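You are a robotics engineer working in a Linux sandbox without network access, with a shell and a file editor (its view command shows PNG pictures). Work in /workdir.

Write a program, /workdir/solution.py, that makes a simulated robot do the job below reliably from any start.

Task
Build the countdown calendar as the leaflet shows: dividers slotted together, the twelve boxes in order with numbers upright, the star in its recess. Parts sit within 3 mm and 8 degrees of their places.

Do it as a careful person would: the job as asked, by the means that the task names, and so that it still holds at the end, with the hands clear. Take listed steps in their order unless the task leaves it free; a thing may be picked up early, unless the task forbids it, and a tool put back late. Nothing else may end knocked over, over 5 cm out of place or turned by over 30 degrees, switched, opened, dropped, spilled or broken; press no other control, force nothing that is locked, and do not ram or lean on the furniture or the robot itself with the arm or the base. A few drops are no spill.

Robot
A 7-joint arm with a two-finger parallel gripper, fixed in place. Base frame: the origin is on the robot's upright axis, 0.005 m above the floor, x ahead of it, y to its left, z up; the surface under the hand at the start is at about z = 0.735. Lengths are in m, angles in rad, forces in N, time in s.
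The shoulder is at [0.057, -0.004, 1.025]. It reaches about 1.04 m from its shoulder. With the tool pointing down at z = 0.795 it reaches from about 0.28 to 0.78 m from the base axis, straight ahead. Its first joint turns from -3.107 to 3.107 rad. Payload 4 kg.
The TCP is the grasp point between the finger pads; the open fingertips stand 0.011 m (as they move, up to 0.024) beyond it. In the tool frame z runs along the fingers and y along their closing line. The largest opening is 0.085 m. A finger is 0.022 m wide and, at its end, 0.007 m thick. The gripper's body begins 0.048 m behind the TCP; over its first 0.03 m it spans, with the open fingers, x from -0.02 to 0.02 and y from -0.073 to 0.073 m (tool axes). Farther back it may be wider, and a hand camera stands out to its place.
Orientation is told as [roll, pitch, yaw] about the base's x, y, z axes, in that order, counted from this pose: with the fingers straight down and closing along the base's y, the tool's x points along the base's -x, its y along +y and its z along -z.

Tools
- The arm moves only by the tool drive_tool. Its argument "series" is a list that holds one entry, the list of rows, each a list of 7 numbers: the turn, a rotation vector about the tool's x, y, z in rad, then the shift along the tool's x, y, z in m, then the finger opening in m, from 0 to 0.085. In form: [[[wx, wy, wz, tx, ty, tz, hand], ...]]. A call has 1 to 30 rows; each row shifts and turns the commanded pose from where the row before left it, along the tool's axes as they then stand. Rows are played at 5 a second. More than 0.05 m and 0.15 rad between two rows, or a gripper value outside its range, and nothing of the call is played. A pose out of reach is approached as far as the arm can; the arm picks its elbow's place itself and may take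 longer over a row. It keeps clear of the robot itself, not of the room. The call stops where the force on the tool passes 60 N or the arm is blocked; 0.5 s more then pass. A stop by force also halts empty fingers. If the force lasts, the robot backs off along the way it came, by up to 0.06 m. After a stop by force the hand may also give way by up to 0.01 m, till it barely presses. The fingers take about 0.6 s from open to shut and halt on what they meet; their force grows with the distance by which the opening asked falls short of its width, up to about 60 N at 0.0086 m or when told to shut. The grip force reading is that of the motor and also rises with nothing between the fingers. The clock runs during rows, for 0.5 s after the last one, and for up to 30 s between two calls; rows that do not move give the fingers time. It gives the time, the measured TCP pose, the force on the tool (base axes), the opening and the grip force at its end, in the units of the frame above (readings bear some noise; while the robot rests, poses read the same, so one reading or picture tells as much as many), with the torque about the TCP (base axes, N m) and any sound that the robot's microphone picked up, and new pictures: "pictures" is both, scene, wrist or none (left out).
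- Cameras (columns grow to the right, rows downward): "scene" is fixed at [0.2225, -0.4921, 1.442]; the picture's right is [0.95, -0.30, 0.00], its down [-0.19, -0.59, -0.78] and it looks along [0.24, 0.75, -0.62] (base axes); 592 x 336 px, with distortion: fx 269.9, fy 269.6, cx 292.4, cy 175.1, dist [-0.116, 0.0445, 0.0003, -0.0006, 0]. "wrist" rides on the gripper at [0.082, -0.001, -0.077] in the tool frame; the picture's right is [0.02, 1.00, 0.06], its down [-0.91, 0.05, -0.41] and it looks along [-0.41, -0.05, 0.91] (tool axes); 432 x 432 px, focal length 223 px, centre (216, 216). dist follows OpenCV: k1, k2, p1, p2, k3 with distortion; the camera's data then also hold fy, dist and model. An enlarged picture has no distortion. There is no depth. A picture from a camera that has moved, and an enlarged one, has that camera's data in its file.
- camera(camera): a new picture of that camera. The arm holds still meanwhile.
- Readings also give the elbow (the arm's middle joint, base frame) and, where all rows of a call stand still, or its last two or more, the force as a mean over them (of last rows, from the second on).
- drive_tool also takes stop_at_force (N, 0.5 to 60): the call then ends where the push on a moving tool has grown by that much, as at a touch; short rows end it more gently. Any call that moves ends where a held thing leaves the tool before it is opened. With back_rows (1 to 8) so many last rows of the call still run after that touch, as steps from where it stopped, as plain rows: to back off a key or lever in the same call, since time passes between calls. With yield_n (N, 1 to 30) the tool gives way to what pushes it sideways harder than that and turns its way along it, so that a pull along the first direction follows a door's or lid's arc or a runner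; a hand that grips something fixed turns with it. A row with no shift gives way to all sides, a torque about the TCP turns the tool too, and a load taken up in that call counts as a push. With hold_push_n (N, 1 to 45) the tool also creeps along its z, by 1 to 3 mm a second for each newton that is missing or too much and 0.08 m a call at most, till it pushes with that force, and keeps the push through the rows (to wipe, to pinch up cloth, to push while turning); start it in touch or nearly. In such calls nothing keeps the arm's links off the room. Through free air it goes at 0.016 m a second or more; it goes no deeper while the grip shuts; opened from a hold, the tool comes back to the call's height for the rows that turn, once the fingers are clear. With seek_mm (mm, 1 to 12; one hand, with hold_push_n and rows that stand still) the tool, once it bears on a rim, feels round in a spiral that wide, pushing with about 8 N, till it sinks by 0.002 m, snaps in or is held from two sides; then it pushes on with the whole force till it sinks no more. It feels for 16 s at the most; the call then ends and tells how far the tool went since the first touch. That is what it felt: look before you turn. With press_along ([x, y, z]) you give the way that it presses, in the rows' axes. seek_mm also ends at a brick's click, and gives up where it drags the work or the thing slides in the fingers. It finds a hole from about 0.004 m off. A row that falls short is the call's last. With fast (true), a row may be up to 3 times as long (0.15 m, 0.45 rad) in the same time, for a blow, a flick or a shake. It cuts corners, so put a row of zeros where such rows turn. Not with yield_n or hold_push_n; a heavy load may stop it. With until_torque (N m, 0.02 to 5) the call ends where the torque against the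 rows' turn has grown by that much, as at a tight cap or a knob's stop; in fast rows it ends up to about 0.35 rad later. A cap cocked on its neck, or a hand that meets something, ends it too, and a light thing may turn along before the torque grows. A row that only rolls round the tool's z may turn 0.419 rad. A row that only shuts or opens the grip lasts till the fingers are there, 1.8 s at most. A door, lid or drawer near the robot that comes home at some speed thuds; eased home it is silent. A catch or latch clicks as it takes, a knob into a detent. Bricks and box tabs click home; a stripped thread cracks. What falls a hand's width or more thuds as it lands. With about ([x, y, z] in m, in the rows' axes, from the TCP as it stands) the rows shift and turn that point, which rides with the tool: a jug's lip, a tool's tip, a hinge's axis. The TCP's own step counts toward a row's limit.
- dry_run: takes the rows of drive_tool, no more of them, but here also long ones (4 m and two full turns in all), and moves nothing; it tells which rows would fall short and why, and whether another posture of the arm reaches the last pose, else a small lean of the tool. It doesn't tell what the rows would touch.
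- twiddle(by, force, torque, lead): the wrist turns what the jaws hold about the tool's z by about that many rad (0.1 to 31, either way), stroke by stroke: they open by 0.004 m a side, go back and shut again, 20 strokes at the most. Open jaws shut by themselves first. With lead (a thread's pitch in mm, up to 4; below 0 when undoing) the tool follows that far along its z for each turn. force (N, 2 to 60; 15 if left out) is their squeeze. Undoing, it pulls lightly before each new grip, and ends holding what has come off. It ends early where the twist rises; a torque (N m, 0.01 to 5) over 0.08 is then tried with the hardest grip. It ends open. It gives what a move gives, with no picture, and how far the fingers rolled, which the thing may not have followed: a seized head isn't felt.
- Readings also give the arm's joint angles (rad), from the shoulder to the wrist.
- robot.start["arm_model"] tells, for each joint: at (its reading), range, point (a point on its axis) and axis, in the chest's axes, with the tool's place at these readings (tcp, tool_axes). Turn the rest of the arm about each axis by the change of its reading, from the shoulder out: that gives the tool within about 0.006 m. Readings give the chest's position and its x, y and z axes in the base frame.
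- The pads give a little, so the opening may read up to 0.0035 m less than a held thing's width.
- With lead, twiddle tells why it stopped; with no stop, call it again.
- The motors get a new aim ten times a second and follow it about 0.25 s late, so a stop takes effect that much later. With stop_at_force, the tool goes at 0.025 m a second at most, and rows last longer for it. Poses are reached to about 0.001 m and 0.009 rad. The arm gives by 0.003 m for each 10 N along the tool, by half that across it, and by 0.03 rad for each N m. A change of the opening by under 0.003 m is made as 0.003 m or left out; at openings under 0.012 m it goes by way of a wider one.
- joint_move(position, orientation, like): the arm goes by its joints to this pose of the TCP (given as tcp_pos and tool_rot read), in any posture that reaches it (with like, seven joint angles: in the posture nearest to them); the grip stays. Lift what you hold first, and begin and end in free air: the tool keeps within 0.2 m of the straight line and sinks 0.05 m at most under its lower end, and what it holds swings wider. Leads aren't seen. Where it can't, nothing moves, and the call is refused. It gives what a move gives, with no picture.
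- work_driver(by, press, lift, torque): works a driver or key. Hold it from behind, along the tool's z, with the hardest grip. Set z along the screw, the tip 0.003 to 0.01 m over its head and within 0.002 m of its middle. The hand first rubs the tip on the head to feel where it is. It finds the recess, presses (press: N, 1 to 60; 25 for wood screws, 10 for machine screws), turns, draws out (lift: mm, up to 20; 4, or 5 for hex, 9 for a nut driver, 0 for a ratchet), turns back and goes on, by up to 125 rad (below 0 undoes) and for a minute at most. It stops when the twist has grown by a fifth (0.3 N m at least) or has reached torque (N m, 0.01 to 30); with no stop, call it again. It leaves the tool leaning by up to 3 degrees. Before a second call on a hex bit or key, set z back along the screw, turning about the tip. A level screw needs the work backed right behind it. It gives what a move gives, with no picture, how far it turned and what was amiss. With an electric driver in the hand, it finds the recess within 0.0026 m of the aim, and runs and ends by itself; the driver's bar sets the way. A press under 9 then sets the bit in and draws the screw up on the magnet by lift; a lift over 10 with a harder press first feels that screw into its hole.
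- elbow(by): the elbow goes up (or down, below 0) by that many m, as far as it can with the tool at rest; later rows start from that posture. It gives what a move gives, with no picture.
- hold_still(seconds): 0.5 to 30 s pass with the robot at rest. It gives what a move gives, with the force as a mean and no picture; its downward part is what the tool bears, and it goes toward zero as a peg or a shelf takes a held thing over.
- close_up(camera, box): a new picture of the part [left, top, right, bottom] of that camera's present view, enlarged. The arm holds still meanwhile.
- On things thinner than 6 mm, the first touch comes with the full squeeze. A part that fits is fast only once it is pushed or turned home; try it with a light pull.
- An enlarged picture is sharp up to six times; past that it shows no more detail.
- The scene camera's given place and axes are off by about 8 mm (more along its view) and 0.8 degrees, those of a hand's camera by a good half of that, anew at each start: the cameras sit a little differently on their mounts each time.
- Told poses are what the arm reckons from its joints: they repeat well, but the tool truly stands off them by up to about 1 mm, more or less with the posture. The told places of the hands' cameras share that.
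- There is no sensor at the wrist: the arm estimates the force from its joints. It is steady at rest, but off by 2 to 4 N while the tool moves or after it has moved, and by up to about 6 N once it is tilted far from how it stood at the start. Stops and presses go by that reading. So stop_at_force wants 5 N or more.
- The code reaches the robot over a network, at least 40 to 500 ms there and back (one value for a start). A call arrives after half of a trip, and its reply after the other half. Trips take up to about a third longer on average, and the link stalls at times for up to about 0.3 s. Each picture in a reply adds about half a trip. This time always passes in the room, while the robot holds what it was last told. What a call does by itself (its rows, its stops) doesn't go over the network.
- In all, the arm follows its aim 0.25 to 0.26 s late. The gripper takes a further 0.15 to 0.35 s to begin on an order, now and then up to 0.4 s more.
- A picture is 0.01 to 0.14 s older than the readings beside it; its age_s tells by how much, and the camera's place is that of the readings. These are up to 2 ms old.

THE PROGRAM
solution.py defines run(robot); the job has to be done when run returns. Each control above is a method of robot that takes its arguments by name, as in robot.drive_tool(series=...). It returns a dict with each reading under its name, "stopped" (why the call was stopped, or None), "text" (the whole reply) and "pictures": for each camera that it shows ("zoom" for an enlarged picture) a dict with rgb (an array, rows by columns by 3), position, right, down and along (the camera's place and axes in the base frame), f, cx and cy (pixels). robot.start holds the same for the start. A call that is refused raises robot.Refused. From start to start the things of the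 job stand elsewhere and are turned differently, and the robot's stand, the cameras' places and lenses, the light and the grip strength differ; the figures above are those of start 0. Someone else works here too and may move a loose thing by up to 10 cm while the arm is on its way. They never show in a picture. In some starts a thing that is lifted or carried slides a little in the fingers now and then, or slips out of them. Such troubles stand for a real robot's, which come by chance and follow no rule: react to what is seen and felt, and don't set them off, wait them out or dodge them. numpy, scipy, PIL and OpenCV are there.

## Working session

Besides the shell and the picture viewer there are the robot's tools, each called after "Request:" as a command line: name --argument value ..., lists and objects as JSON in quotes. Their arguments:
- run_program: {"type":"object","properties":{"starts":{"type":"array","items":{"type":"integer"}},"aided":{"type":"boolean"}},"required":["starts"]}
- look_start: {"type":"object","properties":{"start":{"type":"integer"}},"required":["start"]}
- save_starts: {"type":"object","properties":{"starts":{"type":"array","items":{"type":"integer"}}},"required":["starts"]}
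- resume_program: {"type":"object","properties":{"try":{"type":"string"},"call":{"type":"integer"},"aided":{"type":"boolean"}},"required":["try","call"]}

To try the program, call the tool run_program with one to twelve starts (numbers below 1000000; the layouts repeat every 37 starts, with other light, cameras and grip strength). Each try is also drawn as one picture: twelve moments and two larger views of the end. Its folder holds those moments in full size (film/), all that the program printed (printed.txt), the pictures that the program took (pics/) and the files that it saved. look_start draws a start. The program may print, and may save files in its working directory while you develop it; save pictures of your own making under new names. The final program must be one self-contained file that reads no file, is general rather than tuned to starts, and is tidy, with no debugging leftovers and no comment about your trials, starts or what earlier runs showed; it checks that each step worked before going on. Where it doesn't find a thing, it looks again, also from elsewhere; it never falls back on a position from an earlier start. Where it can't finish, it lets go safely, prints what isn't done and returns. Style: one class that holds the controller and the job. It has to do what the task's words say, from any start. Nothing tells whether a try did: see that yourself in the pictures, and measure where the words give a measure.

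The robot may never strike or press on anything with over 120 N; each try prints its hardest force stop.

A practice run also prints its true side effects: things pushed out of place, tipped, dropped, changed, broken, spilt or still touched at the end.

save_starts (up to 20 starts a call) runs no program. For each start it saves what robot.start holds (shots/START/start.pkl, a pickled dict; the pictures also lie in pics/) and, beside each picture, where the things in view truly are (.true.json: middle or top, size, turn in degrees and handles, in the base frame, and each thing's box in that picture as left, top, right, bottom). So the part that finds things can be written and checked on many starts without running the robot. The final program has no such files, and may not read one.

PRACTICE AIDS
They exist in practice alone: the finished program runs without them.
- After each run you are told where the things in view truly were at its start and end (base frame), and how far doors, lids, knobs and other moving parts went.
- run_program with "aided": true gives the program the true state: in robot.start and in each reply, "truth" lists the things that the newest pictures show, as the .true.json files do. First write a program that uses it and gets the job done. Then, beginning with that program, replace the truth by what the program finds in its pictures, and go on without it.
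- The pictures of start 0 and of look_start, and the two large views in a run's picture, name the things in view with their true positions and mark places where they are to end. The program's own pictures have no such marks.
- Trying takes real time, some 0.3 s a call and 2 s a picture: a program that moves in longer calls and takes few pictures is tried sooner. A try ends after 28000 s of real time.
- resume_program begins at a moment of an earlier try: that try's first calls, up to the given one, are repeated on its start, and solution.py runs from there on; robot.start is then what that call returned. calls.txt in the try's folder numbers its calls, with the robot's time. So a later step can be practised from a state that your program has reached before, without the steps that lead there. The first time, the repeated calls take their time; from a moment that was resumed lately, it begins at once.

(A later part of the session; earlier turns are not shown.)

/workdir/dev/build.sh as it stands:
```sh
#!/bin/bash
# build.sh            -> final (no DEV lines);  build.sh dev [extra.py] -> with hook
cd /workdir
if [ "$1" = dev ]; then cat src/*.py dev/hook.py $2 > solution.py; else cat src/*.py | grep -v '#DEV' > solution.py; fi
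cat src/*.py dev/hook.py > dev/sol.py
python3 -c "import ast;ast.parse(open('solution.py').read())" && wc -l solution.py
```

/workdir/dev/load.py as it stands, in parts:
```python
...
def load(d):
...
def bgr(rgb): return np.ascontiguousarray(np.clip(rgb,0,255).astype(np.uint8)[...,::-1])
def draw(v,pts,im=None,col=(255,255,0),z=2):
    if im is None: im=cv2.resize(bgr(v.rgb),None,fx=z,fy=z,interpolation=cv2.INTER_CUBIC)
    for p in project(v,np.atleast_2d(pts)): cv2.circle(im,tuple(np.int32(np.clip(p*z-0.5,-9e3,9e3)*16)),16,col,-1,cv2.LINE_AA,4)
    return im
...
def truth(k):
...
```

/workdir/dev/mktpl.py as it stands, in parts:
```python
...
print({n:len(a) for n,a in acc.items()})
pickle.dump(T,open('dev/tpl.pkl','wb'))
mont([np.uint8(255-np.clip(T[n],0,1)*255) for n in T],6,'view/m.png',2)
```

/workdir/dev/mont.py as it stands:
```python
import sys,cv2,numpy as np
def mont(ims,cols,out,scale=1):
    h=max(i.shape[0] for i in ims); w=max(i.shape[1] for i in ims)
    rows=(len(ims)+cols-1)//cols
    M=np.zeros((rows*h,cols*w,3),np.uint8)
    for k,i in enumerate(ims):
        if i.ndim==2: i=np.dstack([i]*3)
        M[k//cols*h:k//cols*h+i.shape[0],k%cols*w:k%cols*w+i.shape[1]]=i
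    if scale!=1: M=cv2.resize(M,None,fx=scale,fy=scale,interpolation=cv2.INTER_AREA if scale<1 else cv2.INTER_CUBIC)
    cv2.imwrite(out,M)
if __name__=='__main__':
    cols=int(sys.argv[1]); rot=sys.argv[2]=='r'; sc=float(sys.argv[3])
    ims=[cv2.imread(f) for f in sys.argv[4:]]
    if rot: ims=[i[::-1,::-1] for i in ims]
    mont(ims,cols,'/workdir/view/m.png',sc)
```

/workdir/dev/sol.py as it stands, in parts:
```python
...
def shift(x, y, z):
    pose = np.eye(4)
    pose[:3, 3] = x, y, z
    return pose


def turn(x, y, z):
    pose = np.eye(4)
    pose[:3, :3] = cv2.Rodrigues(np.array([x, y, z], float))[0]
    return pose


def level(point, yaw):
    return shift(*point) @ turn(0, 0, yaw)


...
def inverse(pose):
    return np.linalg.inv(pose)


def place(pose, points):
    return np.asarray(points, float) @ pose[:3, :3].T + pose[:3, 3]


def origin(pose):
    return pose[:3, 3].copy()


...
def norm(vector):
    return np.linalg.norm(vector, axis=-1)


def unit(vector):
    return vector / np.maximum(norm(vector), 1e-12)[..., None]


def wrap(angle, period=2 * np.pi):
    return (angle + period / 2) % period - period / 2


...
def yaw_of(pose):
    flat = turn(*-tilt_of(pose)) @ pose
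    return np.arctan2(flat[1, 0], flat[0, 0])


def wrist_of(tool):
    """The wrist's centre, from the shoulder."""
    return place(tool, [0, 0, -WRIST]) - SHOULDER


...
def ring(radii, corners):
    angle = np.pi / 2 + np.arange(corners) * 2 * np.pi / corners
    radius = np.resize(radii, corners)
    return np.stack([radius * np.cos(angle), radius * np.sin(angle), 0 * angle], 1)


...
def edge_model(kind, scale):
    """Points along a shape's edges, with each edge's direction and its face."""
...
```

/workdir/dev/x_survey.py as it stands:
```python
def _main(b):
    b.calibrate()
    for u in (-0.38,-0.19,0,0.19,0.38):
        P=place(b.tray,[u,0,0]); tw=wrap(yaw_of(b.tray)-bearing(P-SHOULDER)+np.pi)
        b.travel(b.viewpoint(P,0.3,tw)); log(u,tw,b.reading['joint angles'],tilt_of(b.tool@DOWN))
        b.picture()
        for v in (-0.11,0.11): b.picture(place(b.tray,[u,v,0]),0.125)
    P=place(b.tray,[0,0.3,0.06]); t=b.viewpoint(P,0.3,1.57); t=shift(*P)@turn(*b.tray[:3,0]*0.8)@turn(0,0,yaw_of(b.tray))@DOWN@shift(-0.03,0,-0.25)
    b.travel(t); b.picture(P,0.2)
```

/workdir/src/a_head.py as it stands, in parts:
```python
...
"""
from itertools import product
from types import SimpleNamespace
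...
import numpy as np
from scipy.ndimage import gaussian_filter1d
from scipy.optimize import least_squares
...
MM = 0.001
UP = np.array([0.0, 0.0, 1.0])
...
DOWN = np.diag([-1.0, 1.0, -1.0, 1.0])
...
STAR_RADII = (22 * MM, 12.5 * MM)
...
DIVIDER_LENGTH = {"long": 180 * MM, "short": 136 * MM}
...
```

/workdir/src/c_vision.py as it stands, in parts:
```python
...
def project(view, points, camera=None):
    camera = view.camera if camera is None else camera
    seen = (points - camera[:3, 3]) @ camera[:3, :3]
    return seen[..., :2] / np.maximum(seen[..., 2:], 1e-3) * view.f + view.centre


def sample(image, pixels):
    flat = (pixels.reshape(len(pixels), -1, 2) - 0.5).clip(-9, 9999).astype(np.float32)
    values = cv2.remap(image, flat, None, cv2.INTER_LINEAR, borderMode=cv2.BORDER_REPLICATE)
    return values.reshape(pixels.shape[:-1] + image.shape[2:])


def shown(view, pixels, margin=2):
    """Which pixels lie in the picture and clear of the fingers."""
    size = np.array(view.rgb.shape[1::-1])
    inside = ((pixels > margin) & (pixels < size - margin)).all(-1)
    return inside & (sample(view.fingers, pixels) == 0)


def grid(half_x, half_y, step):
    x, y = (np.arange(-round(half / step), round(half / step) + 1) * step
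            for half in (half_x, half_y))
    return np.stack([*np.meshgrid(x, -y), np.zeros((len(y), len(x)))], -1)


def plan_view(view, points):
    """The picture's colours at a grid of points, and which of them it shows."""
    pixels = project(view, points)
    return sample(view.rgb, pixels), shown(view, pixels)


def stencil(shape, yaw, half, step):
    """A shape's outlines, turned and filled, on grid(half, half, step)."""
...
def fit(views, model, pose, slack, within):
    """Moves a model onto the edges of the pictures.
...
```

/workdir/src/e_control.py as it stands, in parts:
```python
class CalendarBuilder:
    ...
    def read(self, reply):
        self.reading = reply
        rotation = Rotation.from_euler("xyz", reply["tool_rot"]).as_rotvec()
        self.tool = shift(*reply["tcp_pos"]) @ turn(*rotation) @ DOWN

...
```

View /workdir/view/m.png

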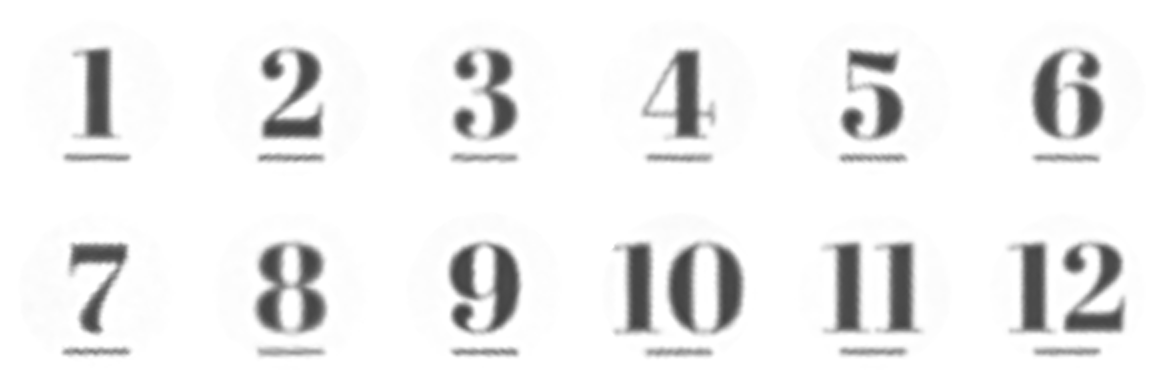

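```bash
cd /workdir && python3 - <<'E'
import pickle,cv2,numpy as np
T=pickle.load(open('dev/tpl.pkl','rb'))
ramp=".-+o#"
def art(n):
    t=cv2.blur(T[n],(5,5))[48-24:48+33:4,48-32:48+33:4]
    return [''.join(ramp[int(np.clip(round((x-0.02)/0.66*4),0,4))] for x in row) for row in t]
blocks=[]
for a in (1,5,9):
    blocks.append('\n'.join(' '.join(r) for r in zip(*[art(n) for n in range(a,a+4)])))
s=open('src/a_head.py').read().rstrip('\n')
s+='\n\n# The numbers on the knobs, a character to the millimetre, from bare to full ink.\nINK = "%s"\nNUMBERS = """\n%s\n"""\n\n'%(ramp,'\n\n'.join(blocks))
open('src/a_head.py','w').write(s); print(blocks[2])
s=open('src/c_vision.py').read()
s=s.replace('''    pixels = project(view, points)
    return sample(view.rgb, pixels), shown(view, pixels)
''','''    pixels = project(view, points)
    spacing = np.median(norm(np.diff(pixels[len(pixels) // 2], axis=0)))
    rgb = cv2.GaussianBlur(view.rgb, (0, 0), np.clip(0.35 * spacing, 0.1, 4))
    return sample(rgb, pixels), shown(view, pixels)
''')
open('src/c_vision.py','w').write(s)
E
cat > src/d_parts.py <<'E'


@cache
def number_patterns():
    """The knob's disc as a mask, and every number in it at every sixth degree."""
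    words = np.array([[INK.index(c) for c in word] for word in NUMBERS.split()], np.float32)
    inks = words.reshape(3, 15, 4, 17).transpose(0, 2, 1, 3).reshape(12, 15, 17)
    disc = norm(grid(10, 10, 1)) < 9.6
    patterns = np.array([
        cv2.warpAffine(np.pad(-ink, ((4, 2), (2, 2))),
                       cv2.getRotationMatrix2D((10, 10), degrees, 1), (21, 21))[disc]
        for ink in inks for degrees in range(0, 360, 6)])
    return disc, unit(patterns - patterns.mean(1, keepdims=True))


def best_apart(sightings, distance):
    """The best sightings, no two of them closer together than the distance."""
    kept = []
    for one in sorted(sightings, key=lambda sighting: -sighting.score):
        if all(norm(one.pose[:2, 3] - other.pose[:2, 3]) > distance for other in kept):
            kept.append(one)
    return kept


def spot_boxes(view, plane, half, scale):
    """The numbered knobs that lie in a plane, no farther than half from its middle."""
    disc, patterns = number_patterns()
    points = place(plane, grid(half + 10 * MM, half + 10 * MM, MM * scale))
    rgb, seen = plan_view(view, points)
    grey = rgb.mean(-1)
    radius = norm(grid(10, 10, 1))
    inner, rim = (np.float32(zone / zone.sum()) for zone in (radius < 6.5, disc & (radius > 8.2)))
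    likely = cv2.filter2D(grey, -1, inner) < 0.92 * cv2.filter2D(grey, -1, rim)
    likely &= cv2.erode(np.uint8(seen & (cv2.blur(grey, (9, 9)) > 50)), np.uint8(disc)) > 0
    likely = likely[10:-10, 10:-10]
    patches = sliding_window_view(grey, disc.shape)[likely][:, disc]
    patches /= patches.mean(1, keepdims=True)
    match = (patches - 1) / np.maximum(norm(patches - 1), 1.5)[:, None] @ patterns.T
    sightings = [SimpleNamespace(score=row.max(), number=row.argmax() // 60 + 1,
                                 pose=shift(*point - origin(plane)) @ plane
                                 @ turn(0, 0, np.radians(6 * row.argmax())))
                 for row, point in zip(match, points[10:-10, 10:-10][likely]) if row.max() > 0.7]
    return best_apart(sightings, 25 * MM)


def spot_star(view, plane, half, scale):
    """The best match of the star's golden top in a plane."""
    points = place(plane, grid(half + 25 * MM, half + 25 * MM, MM * scale))
    rgb, seen = plan_view(view, points)
    gold = np.maximum(np.minimum(rgb[..., 0], 1.3 * rgb[..., 1]) - rgb[..., 2], 0) * seen
    sightings = []
    for yaw in np.radians(np.arange(0, 72, 6)):
        top = stencil([ring(STAR_RADII, 10)], yaw, 24 * MM, MM)
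        zone = cv2.dilate(top, np.ones((7, 7)))
        zone /= zone.sum()
        top -= (top * zone).sum()
        spread = cv2.filter2D(gold ** 2, -1, zone) - cv2.filter2D(gold, -1, zone) ** 2
        match = cv2.filter2D(gold, -1, top * zone)
        match /= np.sqrt(np.maximum(spread, 200) * (top ** 2 * zone).sum())
        at = np.unravel_index(match.argmax(), match.shape)
        pose = shift(*points[at] - origin(plane)) @ plane @ turn(0, 0, yaw)
        sightings.append(SimpleNamespace(score=match[at], pose=pose))
    return best_apart(sightings, np.inf)


def wood(rgb):
    """How bright the colours are, where they are those of bare wood."""
    red, green, blue = np.moveaxis(rgb + 5, -1, 0)
    return (np.clip((red / green - 0.85) * 8, 0, 1) * np.clip((green / blue - 1.05) * 8, 0, 1)
            * green / np.median(green))


def spot_dividers(views, plane, half, length):
    """Bright strips of wood of that length on which all views agree in a plane."""
    step = 1.5 * MM
    points = place(plane, grid(half + length / 2, half + length / 2, step))
    plans = [plan_view(view, points) for view in views]
    agreed = np.min([np.where(seen, wood(rgb), 9) for rgb, seen in plans], 0)
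    agreed *= np.sum([seen for _, seen in plans], 0) >= min(2, len(views))
    middle, piece = len(agreed) // 2, int(length / step / 5)
    sightings = []
    for degrees in np.arange(0, 180, 1.0):
        warp = cv2.getRotationMatrix2D((middle, middle), -degrees, 1)
        image = cv2.warpAffine(agreed, warp, agreed.shape)
        flanks = [np.roll(image, side, 0) for side in (-2, 2)]
        ridge = np.clip(image - 0.7 * np.maximum(*flanks) - 0.3 * np.minimum(*flanks), -0.3, 0.8)
        pieces, ends = cv2.blur(ridge, (piece, 1)), cv2.blur(ridge, (5, 1))
        along = [np.roll(pieces, round(k * length / step / 5), 1) for k in range(-2, 3)]
        match = np.min(along, 0) + np.mean(along, 0)
        for side in (-1, 1):
            match += 0.3 * (np.roll(ends, side * round(length / step / 2 - 3), 1)
                            - 2 * np.roll(abs(ends), side * round(length / step / 2 + 4), 1))
        row, column = np.unravel_index(match.argmax(), match.shape)
        pose = plane @ turn(0, 0, np.radians(degrees))
        pose = pose @ shift((column - middle) * step, (middle - row) * step, 0)
        sightings.append(SimpleNamespace(score=match[row, column], pose=pose))
    return best_apart(sightings, 5 * MM)

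E
sed -i 's/^from itertools import product/from functools import cache\nfrom itertools import product/; s/^from scipy.ndimage/from numpy.lib.stride_tricks import sliding_window_view\nfrom scipy.ndimage/' src/a_head.py
dev/build.sh dev dev/x_survey.py
cat > /tmp/t.py <<'E'
import sys; sys.path.insert(0,'dev')
from load import *
import time
for k in (0,1,5,6,15,19,21,23,32,35):
    R,vs=load(f'runs/010_start{k}'); st=R['state']; s=st['scale']; t0=time.time()
    vs=[v for v in vs[-16:-1] if 'zoom' in v.file]; S=[];ST=[]
    for v,(u,w) in zip(vs,product((-0.38,-0.19,0,0.19,0.38),(-.11,.11))):
        S+=spot_boxes(v,st['tray']@shift(u,w,0.008*s),0.17,s); ST+=spot_star(v,st['tray']@shift(u,w,-0.016*s),0.17,s)
    S=best_apart(S,0.025); T={t['n']:t for t in truth(k) if 'n' in t}; o=[]
    for b in S:
        t=T.get(b.number); e=''
        if t and (norm(origin(b.pose)[:2]-t['centre'][:2])>0.012 or abs(wrap(yaw_of(b.pose)-np.radians(t['yaw'])))>0.2): e='!!'
        o.append(f'{b.number}:{b.score:.2f}{e}')
    print(k,' '.join(o[:16]),'| star',[round(float(x.score),2) for x in best_apart(ST,.02)[:3]],round(time.time()-t0,1))
E
python3 /tmp/t.py
```

```text
......-----...... ..-+-.....----... ...--+-...--+-... ..--+-...-----...
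.....+o+.+o+..... .-o#o...-o+.-o+.. ...-o#o...+##+... ..-o#o..-o-.+#+..
....+##-.-##-.... ..o#o..-o#-..o#+. ....o#o...+##+... ..-##o..o#+.-##-.
....o##-.-##+.... ..o#o..+##-..+#o- ....o#o...+##+... ...o#o..+#+.-##-.
....o##-.-##o.... ..o#o..+##-..+##- ....o#o...+##+... ..-o#o...-..+#o-.
....+##-.-##o.... ..o#o..o##-..+##+ ....o#o...+##+... ..-o#o......oo-..
....-o#-.+##o.... ..o#o..o##-..+##+ ....o#o...+##+... ..-o#o.....+o-...
.....-++--##+.... ..o#o..+##-..+##- ....o#o...+##+... ..-##o....-+...-.
....-o+..-##-.... ..o#o..+##-..+##- ....o#o...+##+... ..-o#o...--...-+.
....+#o..+#o..... ..o#o..-o#-..+#o. ....o#o...-##+... ..-##o..+oooooo+.
....-#+..oo-..... ..o#o...+o+..oo-. ...-o#o...+##+... ..-##o..o######+.
.....----+-...... .-+++-...------.. ...-+++-.--++-... ..-+++-.-++++++-.
................. ................. ................. .................
.....-------..... .....-------..... .....-------..... .....-------.....
....---------.... ....---------.... ....---------.... ....---------....
729 solution.py
0 1:0.97 9:0.97 3:0.97 6:0.96 2:0.96 4:0.95 5:0.94 11:0.94 8:0.93 10:0.89 12:0.84 7:0.83 7:0.76!! 1:0.74!! 7:0.74!! 1:0.73!! | star [0.93, 0.68, 0.62] 3.3
1 11:0.97 9:0.97 6:0.97 1:0.97 4:0.96 3:0.96 2:0.96 12:0.95 7:0.94 5:0.93 10:0.93 8:0.93 1:0.75!! 7:0.74!! 1:0.74!! 4:0.73!! | star [0.9, 0.68, 0.66] 3.3
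5 10:0.98 1:0.97 11:0.97 3:0.96 9:0.95!! 8:0.95 5:0.95 7:0.94 9:0.94 1:0.94!! 2:0.94 12:0.93 1:0.77!! 1:0.76!! 1:0.75!! 4:0.75!! | star [0.94, 0.69, 0.63] 3.3
6 9:0.99 11:0.97 1:0.96!! 1:0.96 6:0.95 10:0.94 2:0.94 12:0.93 5:0.91 8:0.88 7:0.88 3:0.87 1:0.79!! 1:0.76!! 1:0.76!! 1:0.74!! | star [0.94, 0.65, 0.64] 3.1
15 1:0.98 6:0.97 12:0.97 9:0.96 5:0.95 4:0.95 10:0.95 2:0.94 3:0.94 11:0.94 8:0.93 7:0.91 1:0.77!! 1:0.77!! 1:0.76!! 7:0.75!! | star [0.94, 0.65, 0.65] 3.0
19 1:0.98 8:0.98 3:0.98 6:0.96 10:0.95 9:0.95 11:0.95 1:0.95!! 5:0.92 12:0.91 2:0.88 7:0.88 4:0.79!! 1:0.79!! 1:0.77!! 1:0.76!! | star [0.95, 0.66, 0.64] 3.2
21 3:0.97 11:0.96 4:0.96!! 9:0.95!! 5:0.95 7:0.95 9:0.95 2:0.95 10:0.94 8:0.94 12:0.93 1:0.93!! 1:0.75!! 1:0.75!! 4:0.74!! 1:0.73!! | star [0.93, 0.68, 0.67] 2.9
23 3:0.95 1:0.94 4:0.93 8:0.92 11:0.92 10:0.91 5:0.91 6:0.90 12:0.90 6:0.90!! 7:0.89 2:0.87 1:0.76!! 1:0.73!! 1:0.72!! 1:0.72!! | star [0.93, 0.65, 0.63] 2.9
32 6:0.97 1:0.96 9:0.96 7:0.95 3:0.95 10:0.95 11:0.94 1:0.94!! 8:0.91 5:0.91 2:0.89 12:0.88 1:0.81!! 7:0.76!! 4:0.73!! 4:0.73!! | star [0.93, 0.64, 0.62] 2.9
35 11:0.96 9:0.96 1:0.96 6:0.95 4:0.95 2:0.95 12:0.95 3:0.95 8:0.94 7:0.93 10:0.91 5:0.90 4:0.73!! 4:0.73!! 1:0.73!! 1:0.73!! | star [0.91, 0.58, 0.58] 2.9
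```

```bash
cd /workdir && python3 - <<'E'
s=open('src/d_parts.py').read()
a=s.index("    patches = sliding_window_view"); b=s.index("def spot_star")
s=s[:a]+'''    match = number_match(sliding_window_view(grey, disc.shape)[likely][:, disc]).max(1)
    return best_apart([SimpleNamespace(score=row.max(), pose=plane @ level(point, row.argmax() * NOTCH))
                       for row, point in zip(match, points[10:-10, 10:-10][likely])
                       if row.max() > 0.75], 25 * MM)


def read_number(view, pose, scale):
    """The number on a box whose pose is known but for quarter turns, and its true pose."""
    spots = grid(10, 10, 1)[number_patterns()[0]] + grid(0.5, 0.5, 0.25).reshape(-1, 1, 3)
    match = number_match(plan_view(view, place(pose, spots * MM * scale))[0].mean(-1))
    match = match.max(0)[:, ::15]
    number, quarters = np.unravel_index(match.argmax(), match.shape)
    return SimpleNamespace(number=number + 1, score=match.max(),
                           pose=pose @ turn(0, 0, quarters * np.pi / 2))


'''+s[b:]
s=s.replace('''    disc, patterns = number_patterns()
    points = place(plane, grid(half + 10 * MM, half + 10 * MM, MM * scale))
    rgb, seen = plan_view(view, points)
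''','''    disc = number_patterns()[0]
    points = grid(half + 10 * MM, half + 10 * MM, MM * scale)
    rgb, seen = plan_view(view, place(plane, points))
''')
s=s.replace('''def best_apart''','''def number_match(patches):
    """The likeness of each patch to each number at each turn."""
    contrast = patches / np.maximum(patches.mean(1, keepdims=True), 1) - 1
    contrast /= np.maximum(norm(contrast), 1.5)[:, None]
    return (contrast @ number_patterns()[1].T).reshape(-1, 12, 60)


def best_apart''')
s=s.replace("NOTCH","np.pi / 30")
open('src/d_parts.py','w').write(s)
E
dev/build.sh dev dev/x_survey.py
cat > /tmp/t.py <<'E'
import sys; sys.path.insert(0,'dev')
from load import *
import time
bad=[]
for k in (0,1,5,6,15,19,21,23,32,35):
    R,vs=load(f'runs/010_start{k}'); st=R['state']; s=st['scale']; t0=time.time(); m=edge_model('box',s)
    vs=[v for v in vs[-16:-1] if 'zoom' in v.file]; S=[];ST=[]
    for v,(u,w) in zip(vs,product((-0.38,-0.19,0,0.19,0.38),(-.11,.11))):
        for b in spot_boxes(v,st['tray']@shift(u,w,0.008*s),0.17,s):
            f=fit([v],m,b.pose,[.002,.002,.004,.1,.1,.1],4*MM); r=read_number(v,f.pose,s); r.e=f.score; r.n=r.score; r.score+=0.3*f.score; r.v=v; S.append(r)
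    S=best_apart(S,0.025); T={t['n']:t for t in truth(k) if 'n' in t}; o=[]
    for i,b in enumerate(S):
        t=T.get(b.number); e=''
        if t and (norm(place(b.pose,[0,0,-.021*s])-t['centre'])>0.003 or abs(wrap(yaw_of(b.pose)-np.radians(t['yaw'])))>0.06): e='!!'
        o.append(f'{b.number}:{b.n*100:.0f}/{b.e*100:.0f}{e}')
        if i<12 and (e or b.e<0.7):
            im=draw(b.v,place(b.pose,m.points[m.points[:,2]>-0.013]),z=3); c=np.int32(project(b.v,origin(b.pose))*3); bad.append(im[max(0,c[1]-180):c[1]+180,max(0,c[0]-180):c[0]+180])
    print(k,' '.join(o[:14]),round(time.time()-t0,1))
mont(bad[:15],5,'view/m.png',0.9)
E
python3 /tmp/t.py
```

```text
742 solution.py
0 9:99/100 11:99/100 10:98/98 8:99/96 4:99/92 3:98/94 5:98/93 2:98/94 6:98/91 1:98/89 12:98/83 7:98/76 7:66/16!! 0.9
1 9:99/100 11:98/100 3:99/99 2:98/100 8:98/98 5:98/98 7:98/98 10:98/96 4:97/99 12:98/91 1:98/92 6:98/87 0.9
5 12:98/100 10:99/98 9:98/98 2:98/98 4:98/98 8:98/96 7:98/97 3:98/95 11:98/91 5:98/90 1:98/88 6:97/87 1:74/17!! 3:44/19!! 1.1
6 4:99/100 1:99/97 12:98/95 3:99/94 2:98/95 10:99/91 8:98/93!! 9:98/93 11:99/91 5:98/88!! 6:97/87!! 7:98/81!! 1:77/32!! 4:70/40!! 0.9
15 11:98/100 9:98/100 3:98/100 1:99/98 4:98/100 10:98/95 5:98/96 7:98/94 8:98/93 2:98/93 12:98/87 6:98/82 4:74/26!! 4:69/11!! 0.9
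19 9:99/100 3:99/99 10:99/98 6:99/95 12:99/95 5:98/96 2:99/94 11:99/91 4:98/94 8:98/87 7:98/84 1:98/82 1:76/32!! 4:71/35!! 1.0
21 3:98/100 12:98/100 2:98/99 1:99/95 9:98/97 7:98/95 11:98/94 4:98/94 5:98/95 8:98/90 6:98/90 10:98/79 4:66/29!! 0.8
23 11:98/100 10:98/99 9:98/99 12:98/98 4:97/100 2:98/97 5:98/95 6:97/96 7:97/94 3:97/91 8:96/93 1:98/87 4:63/19!! 0.9
32 11:98/100 7:98/99 3:98/99 9:99/94 12:99/94 4:98/94 2:98/93 8:97/98 5:98/94 10:97/94 6:98/90 1:98/85 4:64/9!! 7:61/18!! 0.8
35 9:99/100 4:99/100 11:99/94 12:98/95 6:98/93 10:98/92 2:98/90 8:97/93 3:97/90 7:98/88 5:97/88 1:99/82 0.9
```

View /workdir/view/m.png

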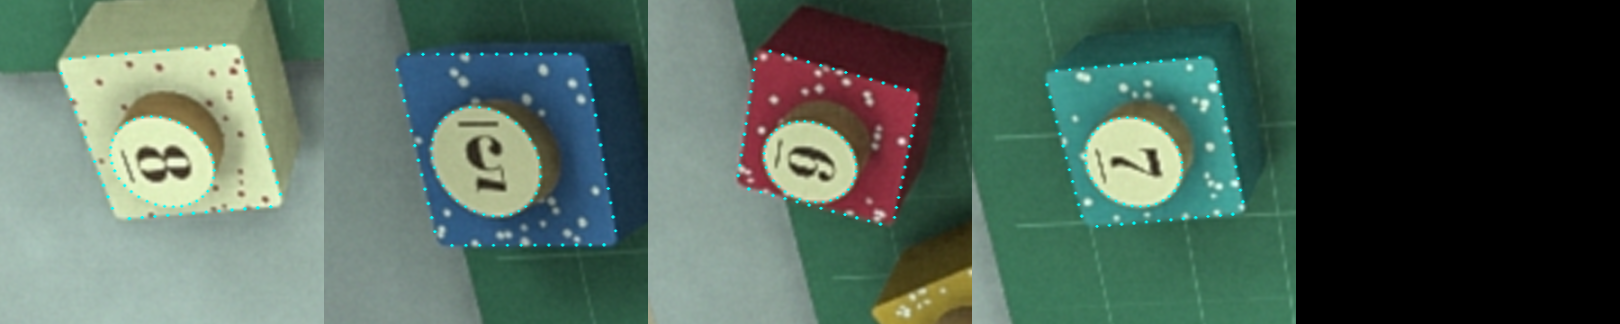

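```bash
cd /workdir
cat > /tmp/t.py <<'E'
import sys; sys.path.insert(0,'dev')
from load import *
import time
ims=[]
for k in (0,1,5,6,15,19,21,23,32,35):
    R,vs=load(f'runs/010_start{k}'); st=R['state']; s=st['scale']; t0=time.time()
    vs=[v for v in vs[-16:-1] if 'zoom' in v.file]
    for kind,u in (('long',-.2),('short',.2)):
        T=[t for t in truth(k) if t['name'].startswith(kind)]; m=edge_model(kind,s)
        S=spot_dividers(vs,st['tray']@shift(u,.09,-.004*s),0.1,DIVIDER_LENGTH[kind]*s); o=[]
        for b in S[:5]:
            f=fit(vs,m,b.pose,[.003,.001,.001,.01,.01,.02],2*MM)
            e=min((norm(origin(f.pose)[:2]-t['centre'][:2]) for t in T))
            o.append(f'{b.score:.2f}/{f.score:.2f}/{e*1000:.0f}')
        print(k,kind,' '.join(o),[np.round(place(inverse(st['tray']),t['centre'])[:2],2).tolist() for t in T],round(time.time()-t0,1))
E
python3 /tmp/t.py; python3 dev/mont.py 4 n 1 runs/005_start0/long0?_0.png runs/006_start0/{hover0z,held0,over0z,done1,over2z}.png
```

```text
0 long 0.49/0.74/8 0.45/0.48/96 0.43/0.32/97 0.41/0.30/95 0.40/0.07/162 [[-0.22, 0.04], [-0.22, 0.13]] 0.5
0 short 0.86/0.52/127 0.47/0.29/58 0.43/0.51/129 0.36/0.14/157 0.35/0.02/164 [[0.22, 0.02], [0.21, 0.06], [0.21, 0.1]] 0.8
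1 long 0.43/0.06/183 0.39/0.04/188 0.38/0.05/193 0.37/0.06/201 0.36/0.04/200 [[-0.22, 0.06], [-0.2, 0.09]] 0.5
1 short 0.44/0.43/34 0.42/0.11/143 0.39/0.09/165 0.39/0.10/144 0.38/0.10/154 [[0.21, 0.03], [0.21, 0.07], [0.19, 0.13]] 0.8
5 long 0.59/0.31/88 0.49/0.53/6 0.48/0.37/26 0.43/0.16/103 0.43/0.43/144 [[-0.22, 0.03], [-0.21, 0.09]] 0.5
5 short 0.69/0.83/1 0.53/0.19/61 0.48/0.11/162 0.47/0.15/161 0.44/0.12/164 [[0.21, 0.02], [0.21, 0.08], [0.21, 0.1]] 0.8
6 long 0.46/0.19/70 0.43/0.05/192 0.42/0.35/57 0.41/0.05/200 0.38/0.10/209 [[-0.23, 0.06], [-0.26, 0.1]] 0.5
6 short 0.40/0.18/111 0.39/0.07/158 0.37/0.09/151 0.35/0.11/156 0.35/0.11/163 [[0.22, 0.04], [0.24, 0.07], [0.22, 0.13]] 0.8
15 long 0.51/0.23/81 0.50/0.22/45 0.31/0.51/36 0.30/0.11/83 0.30/0.11/66 [[-0.23, 0.06], [-0.24, 0.1]] 0.5
15 short 0.41/0.14/126 0.38/0.87/1 0.38/0.11/47 0.37/0.00/141 0.36/0.00/137 [[0.22, 0.03], [0.22, 0.08], [0.22, 0.12]] 0.7
19 long 0.47/0.71/12 0.44/0.07/172 0.44/0.28/104 0.42/0.09/179 0.42/0.11/173 [[-0.22, 0.06], [-0.2, 0.12]] 0.5
19 short 0.36/0.15/148 0.35/0.17/150 0.34/0.20/170 0.33/0.28/51 0.31/0.16/193 [[0.22, 0.05], [0.21, 0.07], [0.21, 0.12]] 0.8
21 long 0.42/0.28/152 0.41/0.47/99 0.41/0.43/96 0.40/0.13/196 0.37/0.07/190 [[-0.23, 0.06], [-0.23, 0.11]] 0.5
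21 short 0.39/0.18/124 0.31/0.15/175 0.30/0.07/189 0.29/0.11/165 0.29/0.94/1 [[0.22, 0.04], [0.23, 0.09], [0.22, 0.11]] 0.8
23 long 0.44/0.40/94 0.41/0.08/187 0.40/0.66/21 0.39/0.09/188 0.38/0.64/23 [[-0.23, 0.06], [-0.23, 0.11]] 0.5
23 short 0.41/0.17/152 0.40/0.09/142 0.37/0.11/140 0.35/0.14/132 0.35/0.00/130 [[0.2, 0.05], [0.22, 0.08], [0.22, 0.12]] 0.8
32 long 0.44/0.12/183 0.44/0.10/184 0.36/0.30/96 0.35/0.06/32 0.34/0.10/190 [[-0.22, 0.06], [-0.21, 0.13]] 0.5
32 short 0.52/0.52/126 0.37/0.45/130 0.34/0.12/119 0.33/0.39/3 0.32/0.13/109 [[0.22, 0.03], [0.22, 0.06], [0.23, 0.1]] 0.8
35 long 0.52/0.76/11 0.46/0.64/12 0.38/0.07/179 0.37/0.05/182 0.35/0.07/187 [[-0.22, 0.06], [-0.22, 0.11]] 0.5
35 short 0.65/0.38/3 0.65/0.15/62 0.48/0.14/16 0.44/0.08/98 0.42/0.18/46 [[0.2, 0.02], [0.21, 0.08], [0.21, 0.12]] 0.8
```

View /workdir/view/m.png

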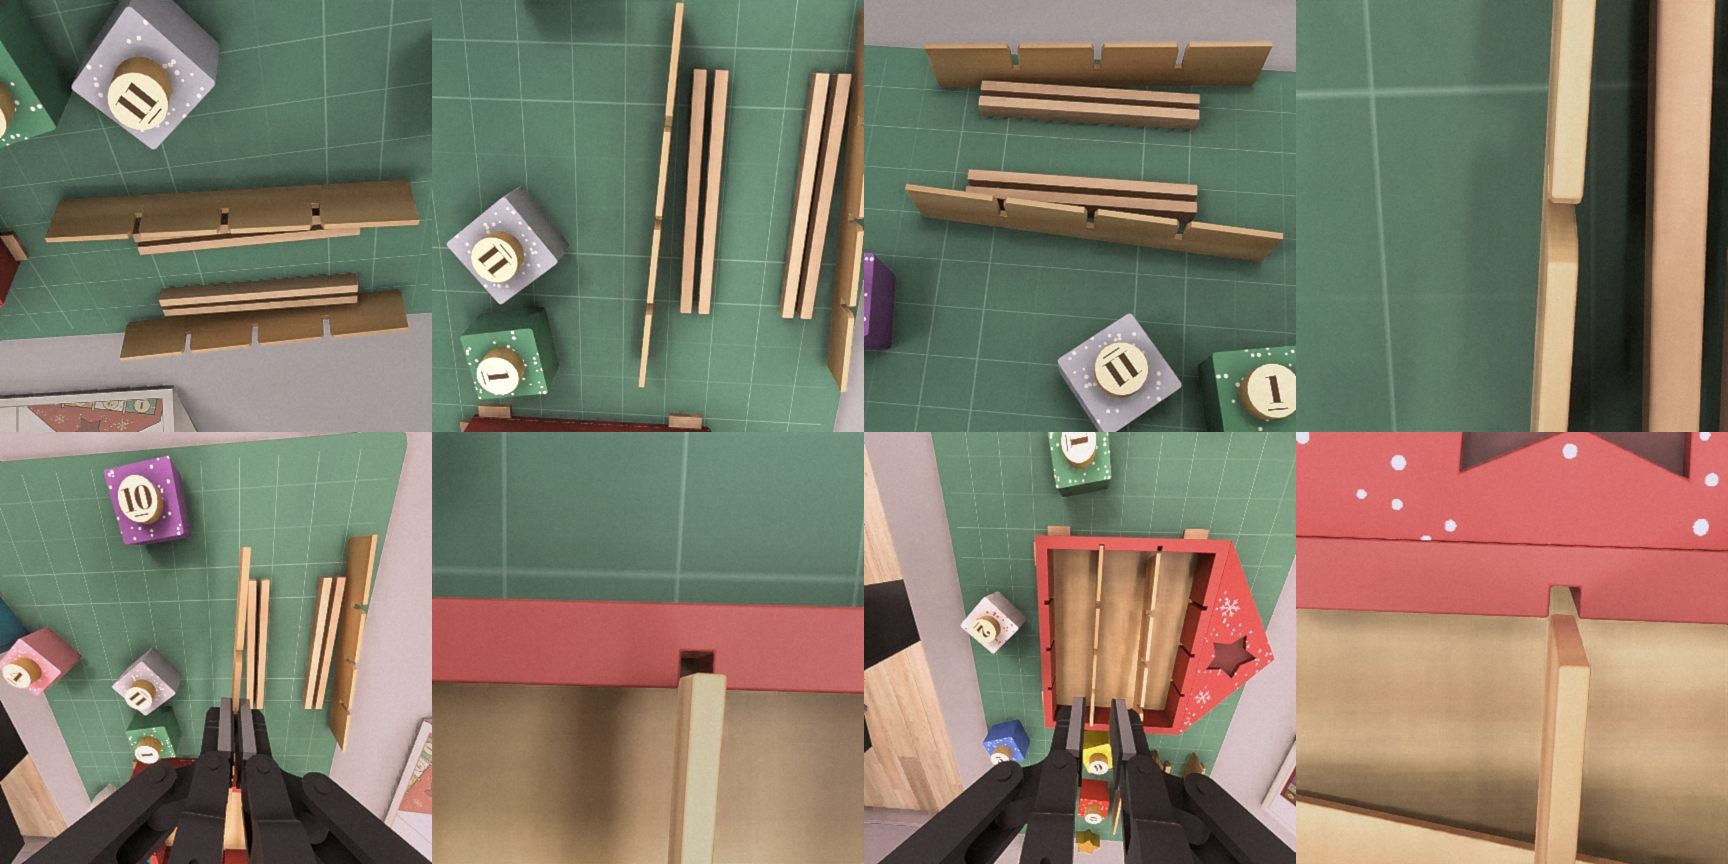

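```bash
cd /workdir && cat > /tmp/t2.py <<'E'
import sys; sys.path.insert(0,'dev')
from load import *
ims=[]
for k in (1,19,23,35):
    R,vs=load(f'runs/010_start{k}'); st=R['state']; s=st['scale']
    vs=[v for v in vs[-16:-1] if 'zoom' in v.file]
    points=place(st['tray']@shift(0,.07,-.004*s),grid(.35,.1,.0015))
    plans = [plan_view(view, points) for view in vs]
    agreed = np.min([np.where(seen, wood(rgb), 9) for rgb, seen in plans], 0)
    agreed *= np.sum([seen for _, seen in plans], 0) >= 2
    ims+=[np.uint8(np.clip(agreed*120,0,255)),bgr(np.min([np.where(seen[...,None], rgb, 255) for rgb, seen in plans], 0))]
mont(ims,2,'view/m.png',1.8)
E
python3 /tmp/t2.py
```

```text
(no output)
```

View /workdir/view/m.png

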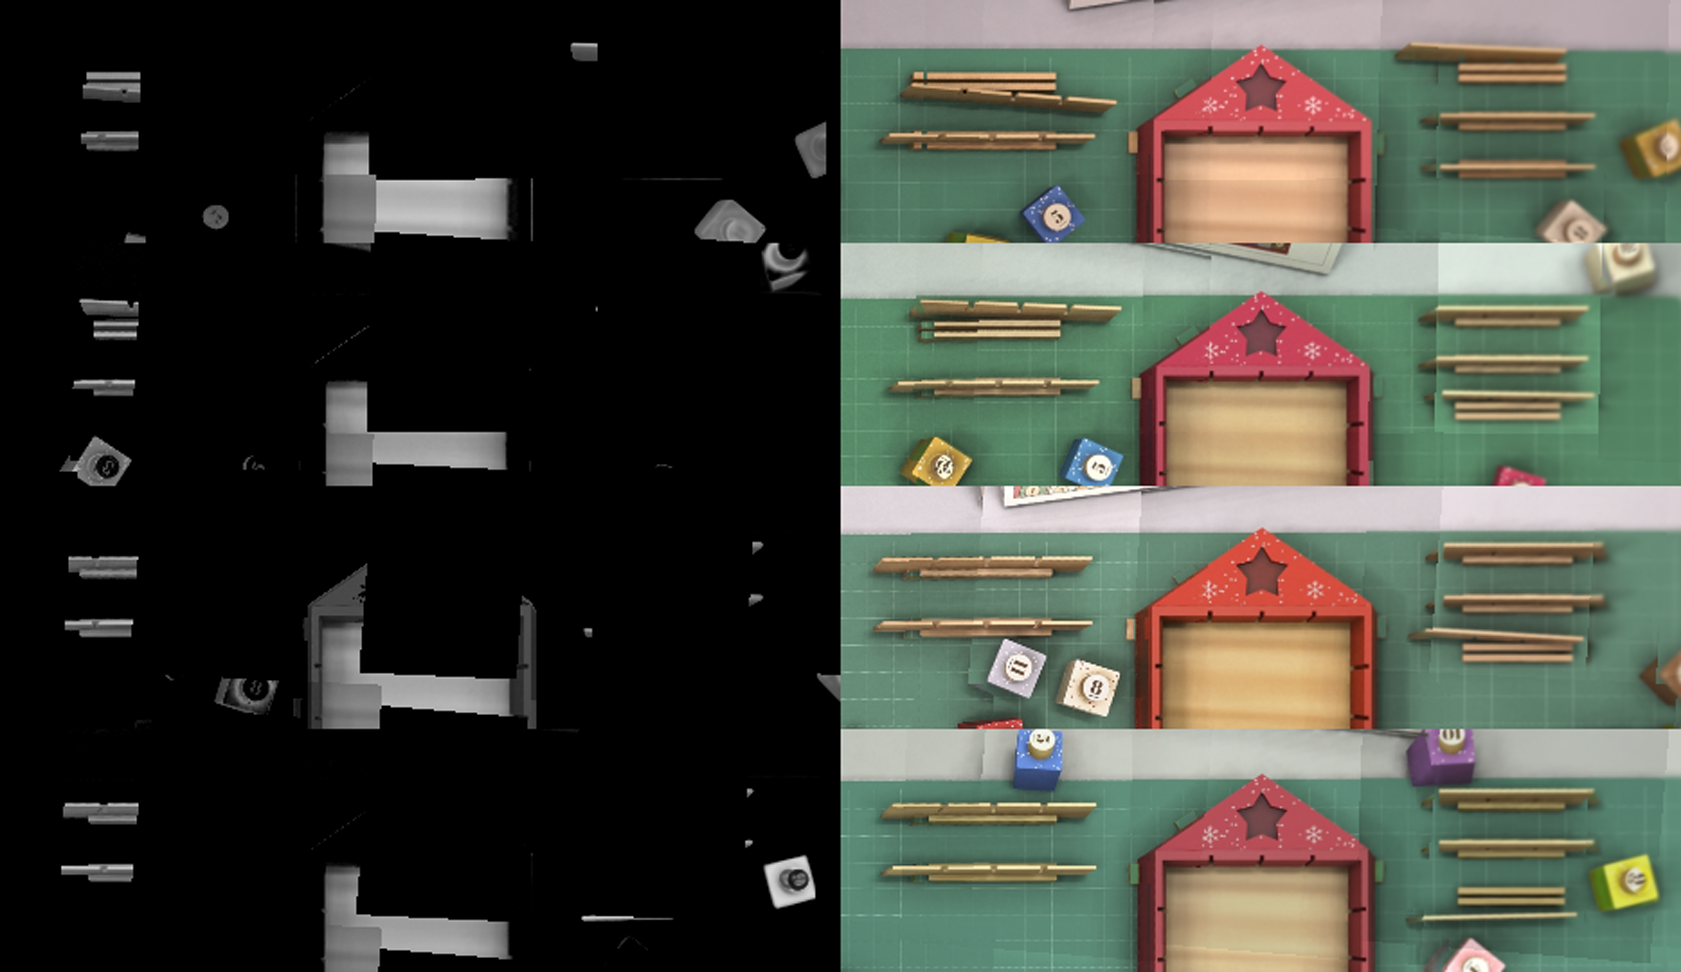

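```bash
cd /workdir && cat > /tmp/t2.py <<'E'
import sys; sys.path.insert(0,'dev')
from load import *
for k in range(37):
    for t in truth(k):
        if 'divider' not in t['name']: continue
        P=level(np.array(t['centre'])+[0,0,.014],np.radians(t['yaw'])); L=t['size'][0]
        def d(x,p,r): return norm(wrist_of(P@shift(x,0,-.007)@turn(r,0,0)@turn(0,p,0)@shift(0,0,.017)@DOWN)+UP*0.015)
        if d(0,0,0)<0.722: continue
        o=[]
        for xm,pm in ((0,0),(L/2-.02,0),(0,.3),(0,.55),(L/2-.02,.3),(L/2-.02,.55)):
            o.append(min((abs(r) for r in np.arange(-.4,.4,.01) for x in (-xm,xm) for p in np.linspace(-pm,pm,9) if d(x,p,r)<0.727),default=9)*57.3)
        print(k,t['name'],round(d(0,0,0),3),np.round(o))
E
python3 /tmp/t2.py
```

```text
2 long divider 0.727 [1. 0. 0. 0. 0. 0.]
3 long divider 0.752 [5. 1. 0. 0. 0. 0.]
3 short divider 0.723 [0. 0. 0. 0. 0. 0.]
4 long divider 0.755 [6. 2. 0. 0. 0. 0.]
4 short divider 0.752 [5. 3. 2. 0. 1. 1.]
6 long divider 0.738 [2. 0. 0. 0. 0. 0.]
9 long divider 0.723 [0. 0. 0. 0. 0. 0.]
10 long divider 0.722 [0. 0. 0. 0. 0. 0.]
12 long divider 0.722 [0. 0. 0. 0. 0. 0.]
12 long divider 0.748 [4. 1. 0. 0. 0. 0.]
12 short divider 0.73 [1. 0. 0. 0. 0. 0.]
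13 long divider 0.737 [2. 0. 0. 0. 0. 0.]
13 long divider 0.767 [8. 2. 0. 0. 0. 0.]
17 long divider 0.738 [3. 0. 0. 0. 0. 0.]
19 long divider 0.75 [5. 1. 0. 0. 0. 0.]
19 short divider 0.736 [2. 0. 0. 0. 0. 0.]
21 long divider 0.739 [2. 0. 0. 0. 0. 0.]
21 long divider 0.791 [12.  9.  8.  6.  6.  6.]
21 short divider 0.775 [9. 6. 4. 1. 2. 0.]
21 short divider 0.792 [12. 10.  8.  6.  7.  6.]
22 long divider 0.727 [1. 0. 0. 0. 0. 0.]
32 long divider 0.774 [9. 5. 3. 0. 0. 0.]
32 short divider 0.749 [5. 2. 0. 0. 0. 0.]
```

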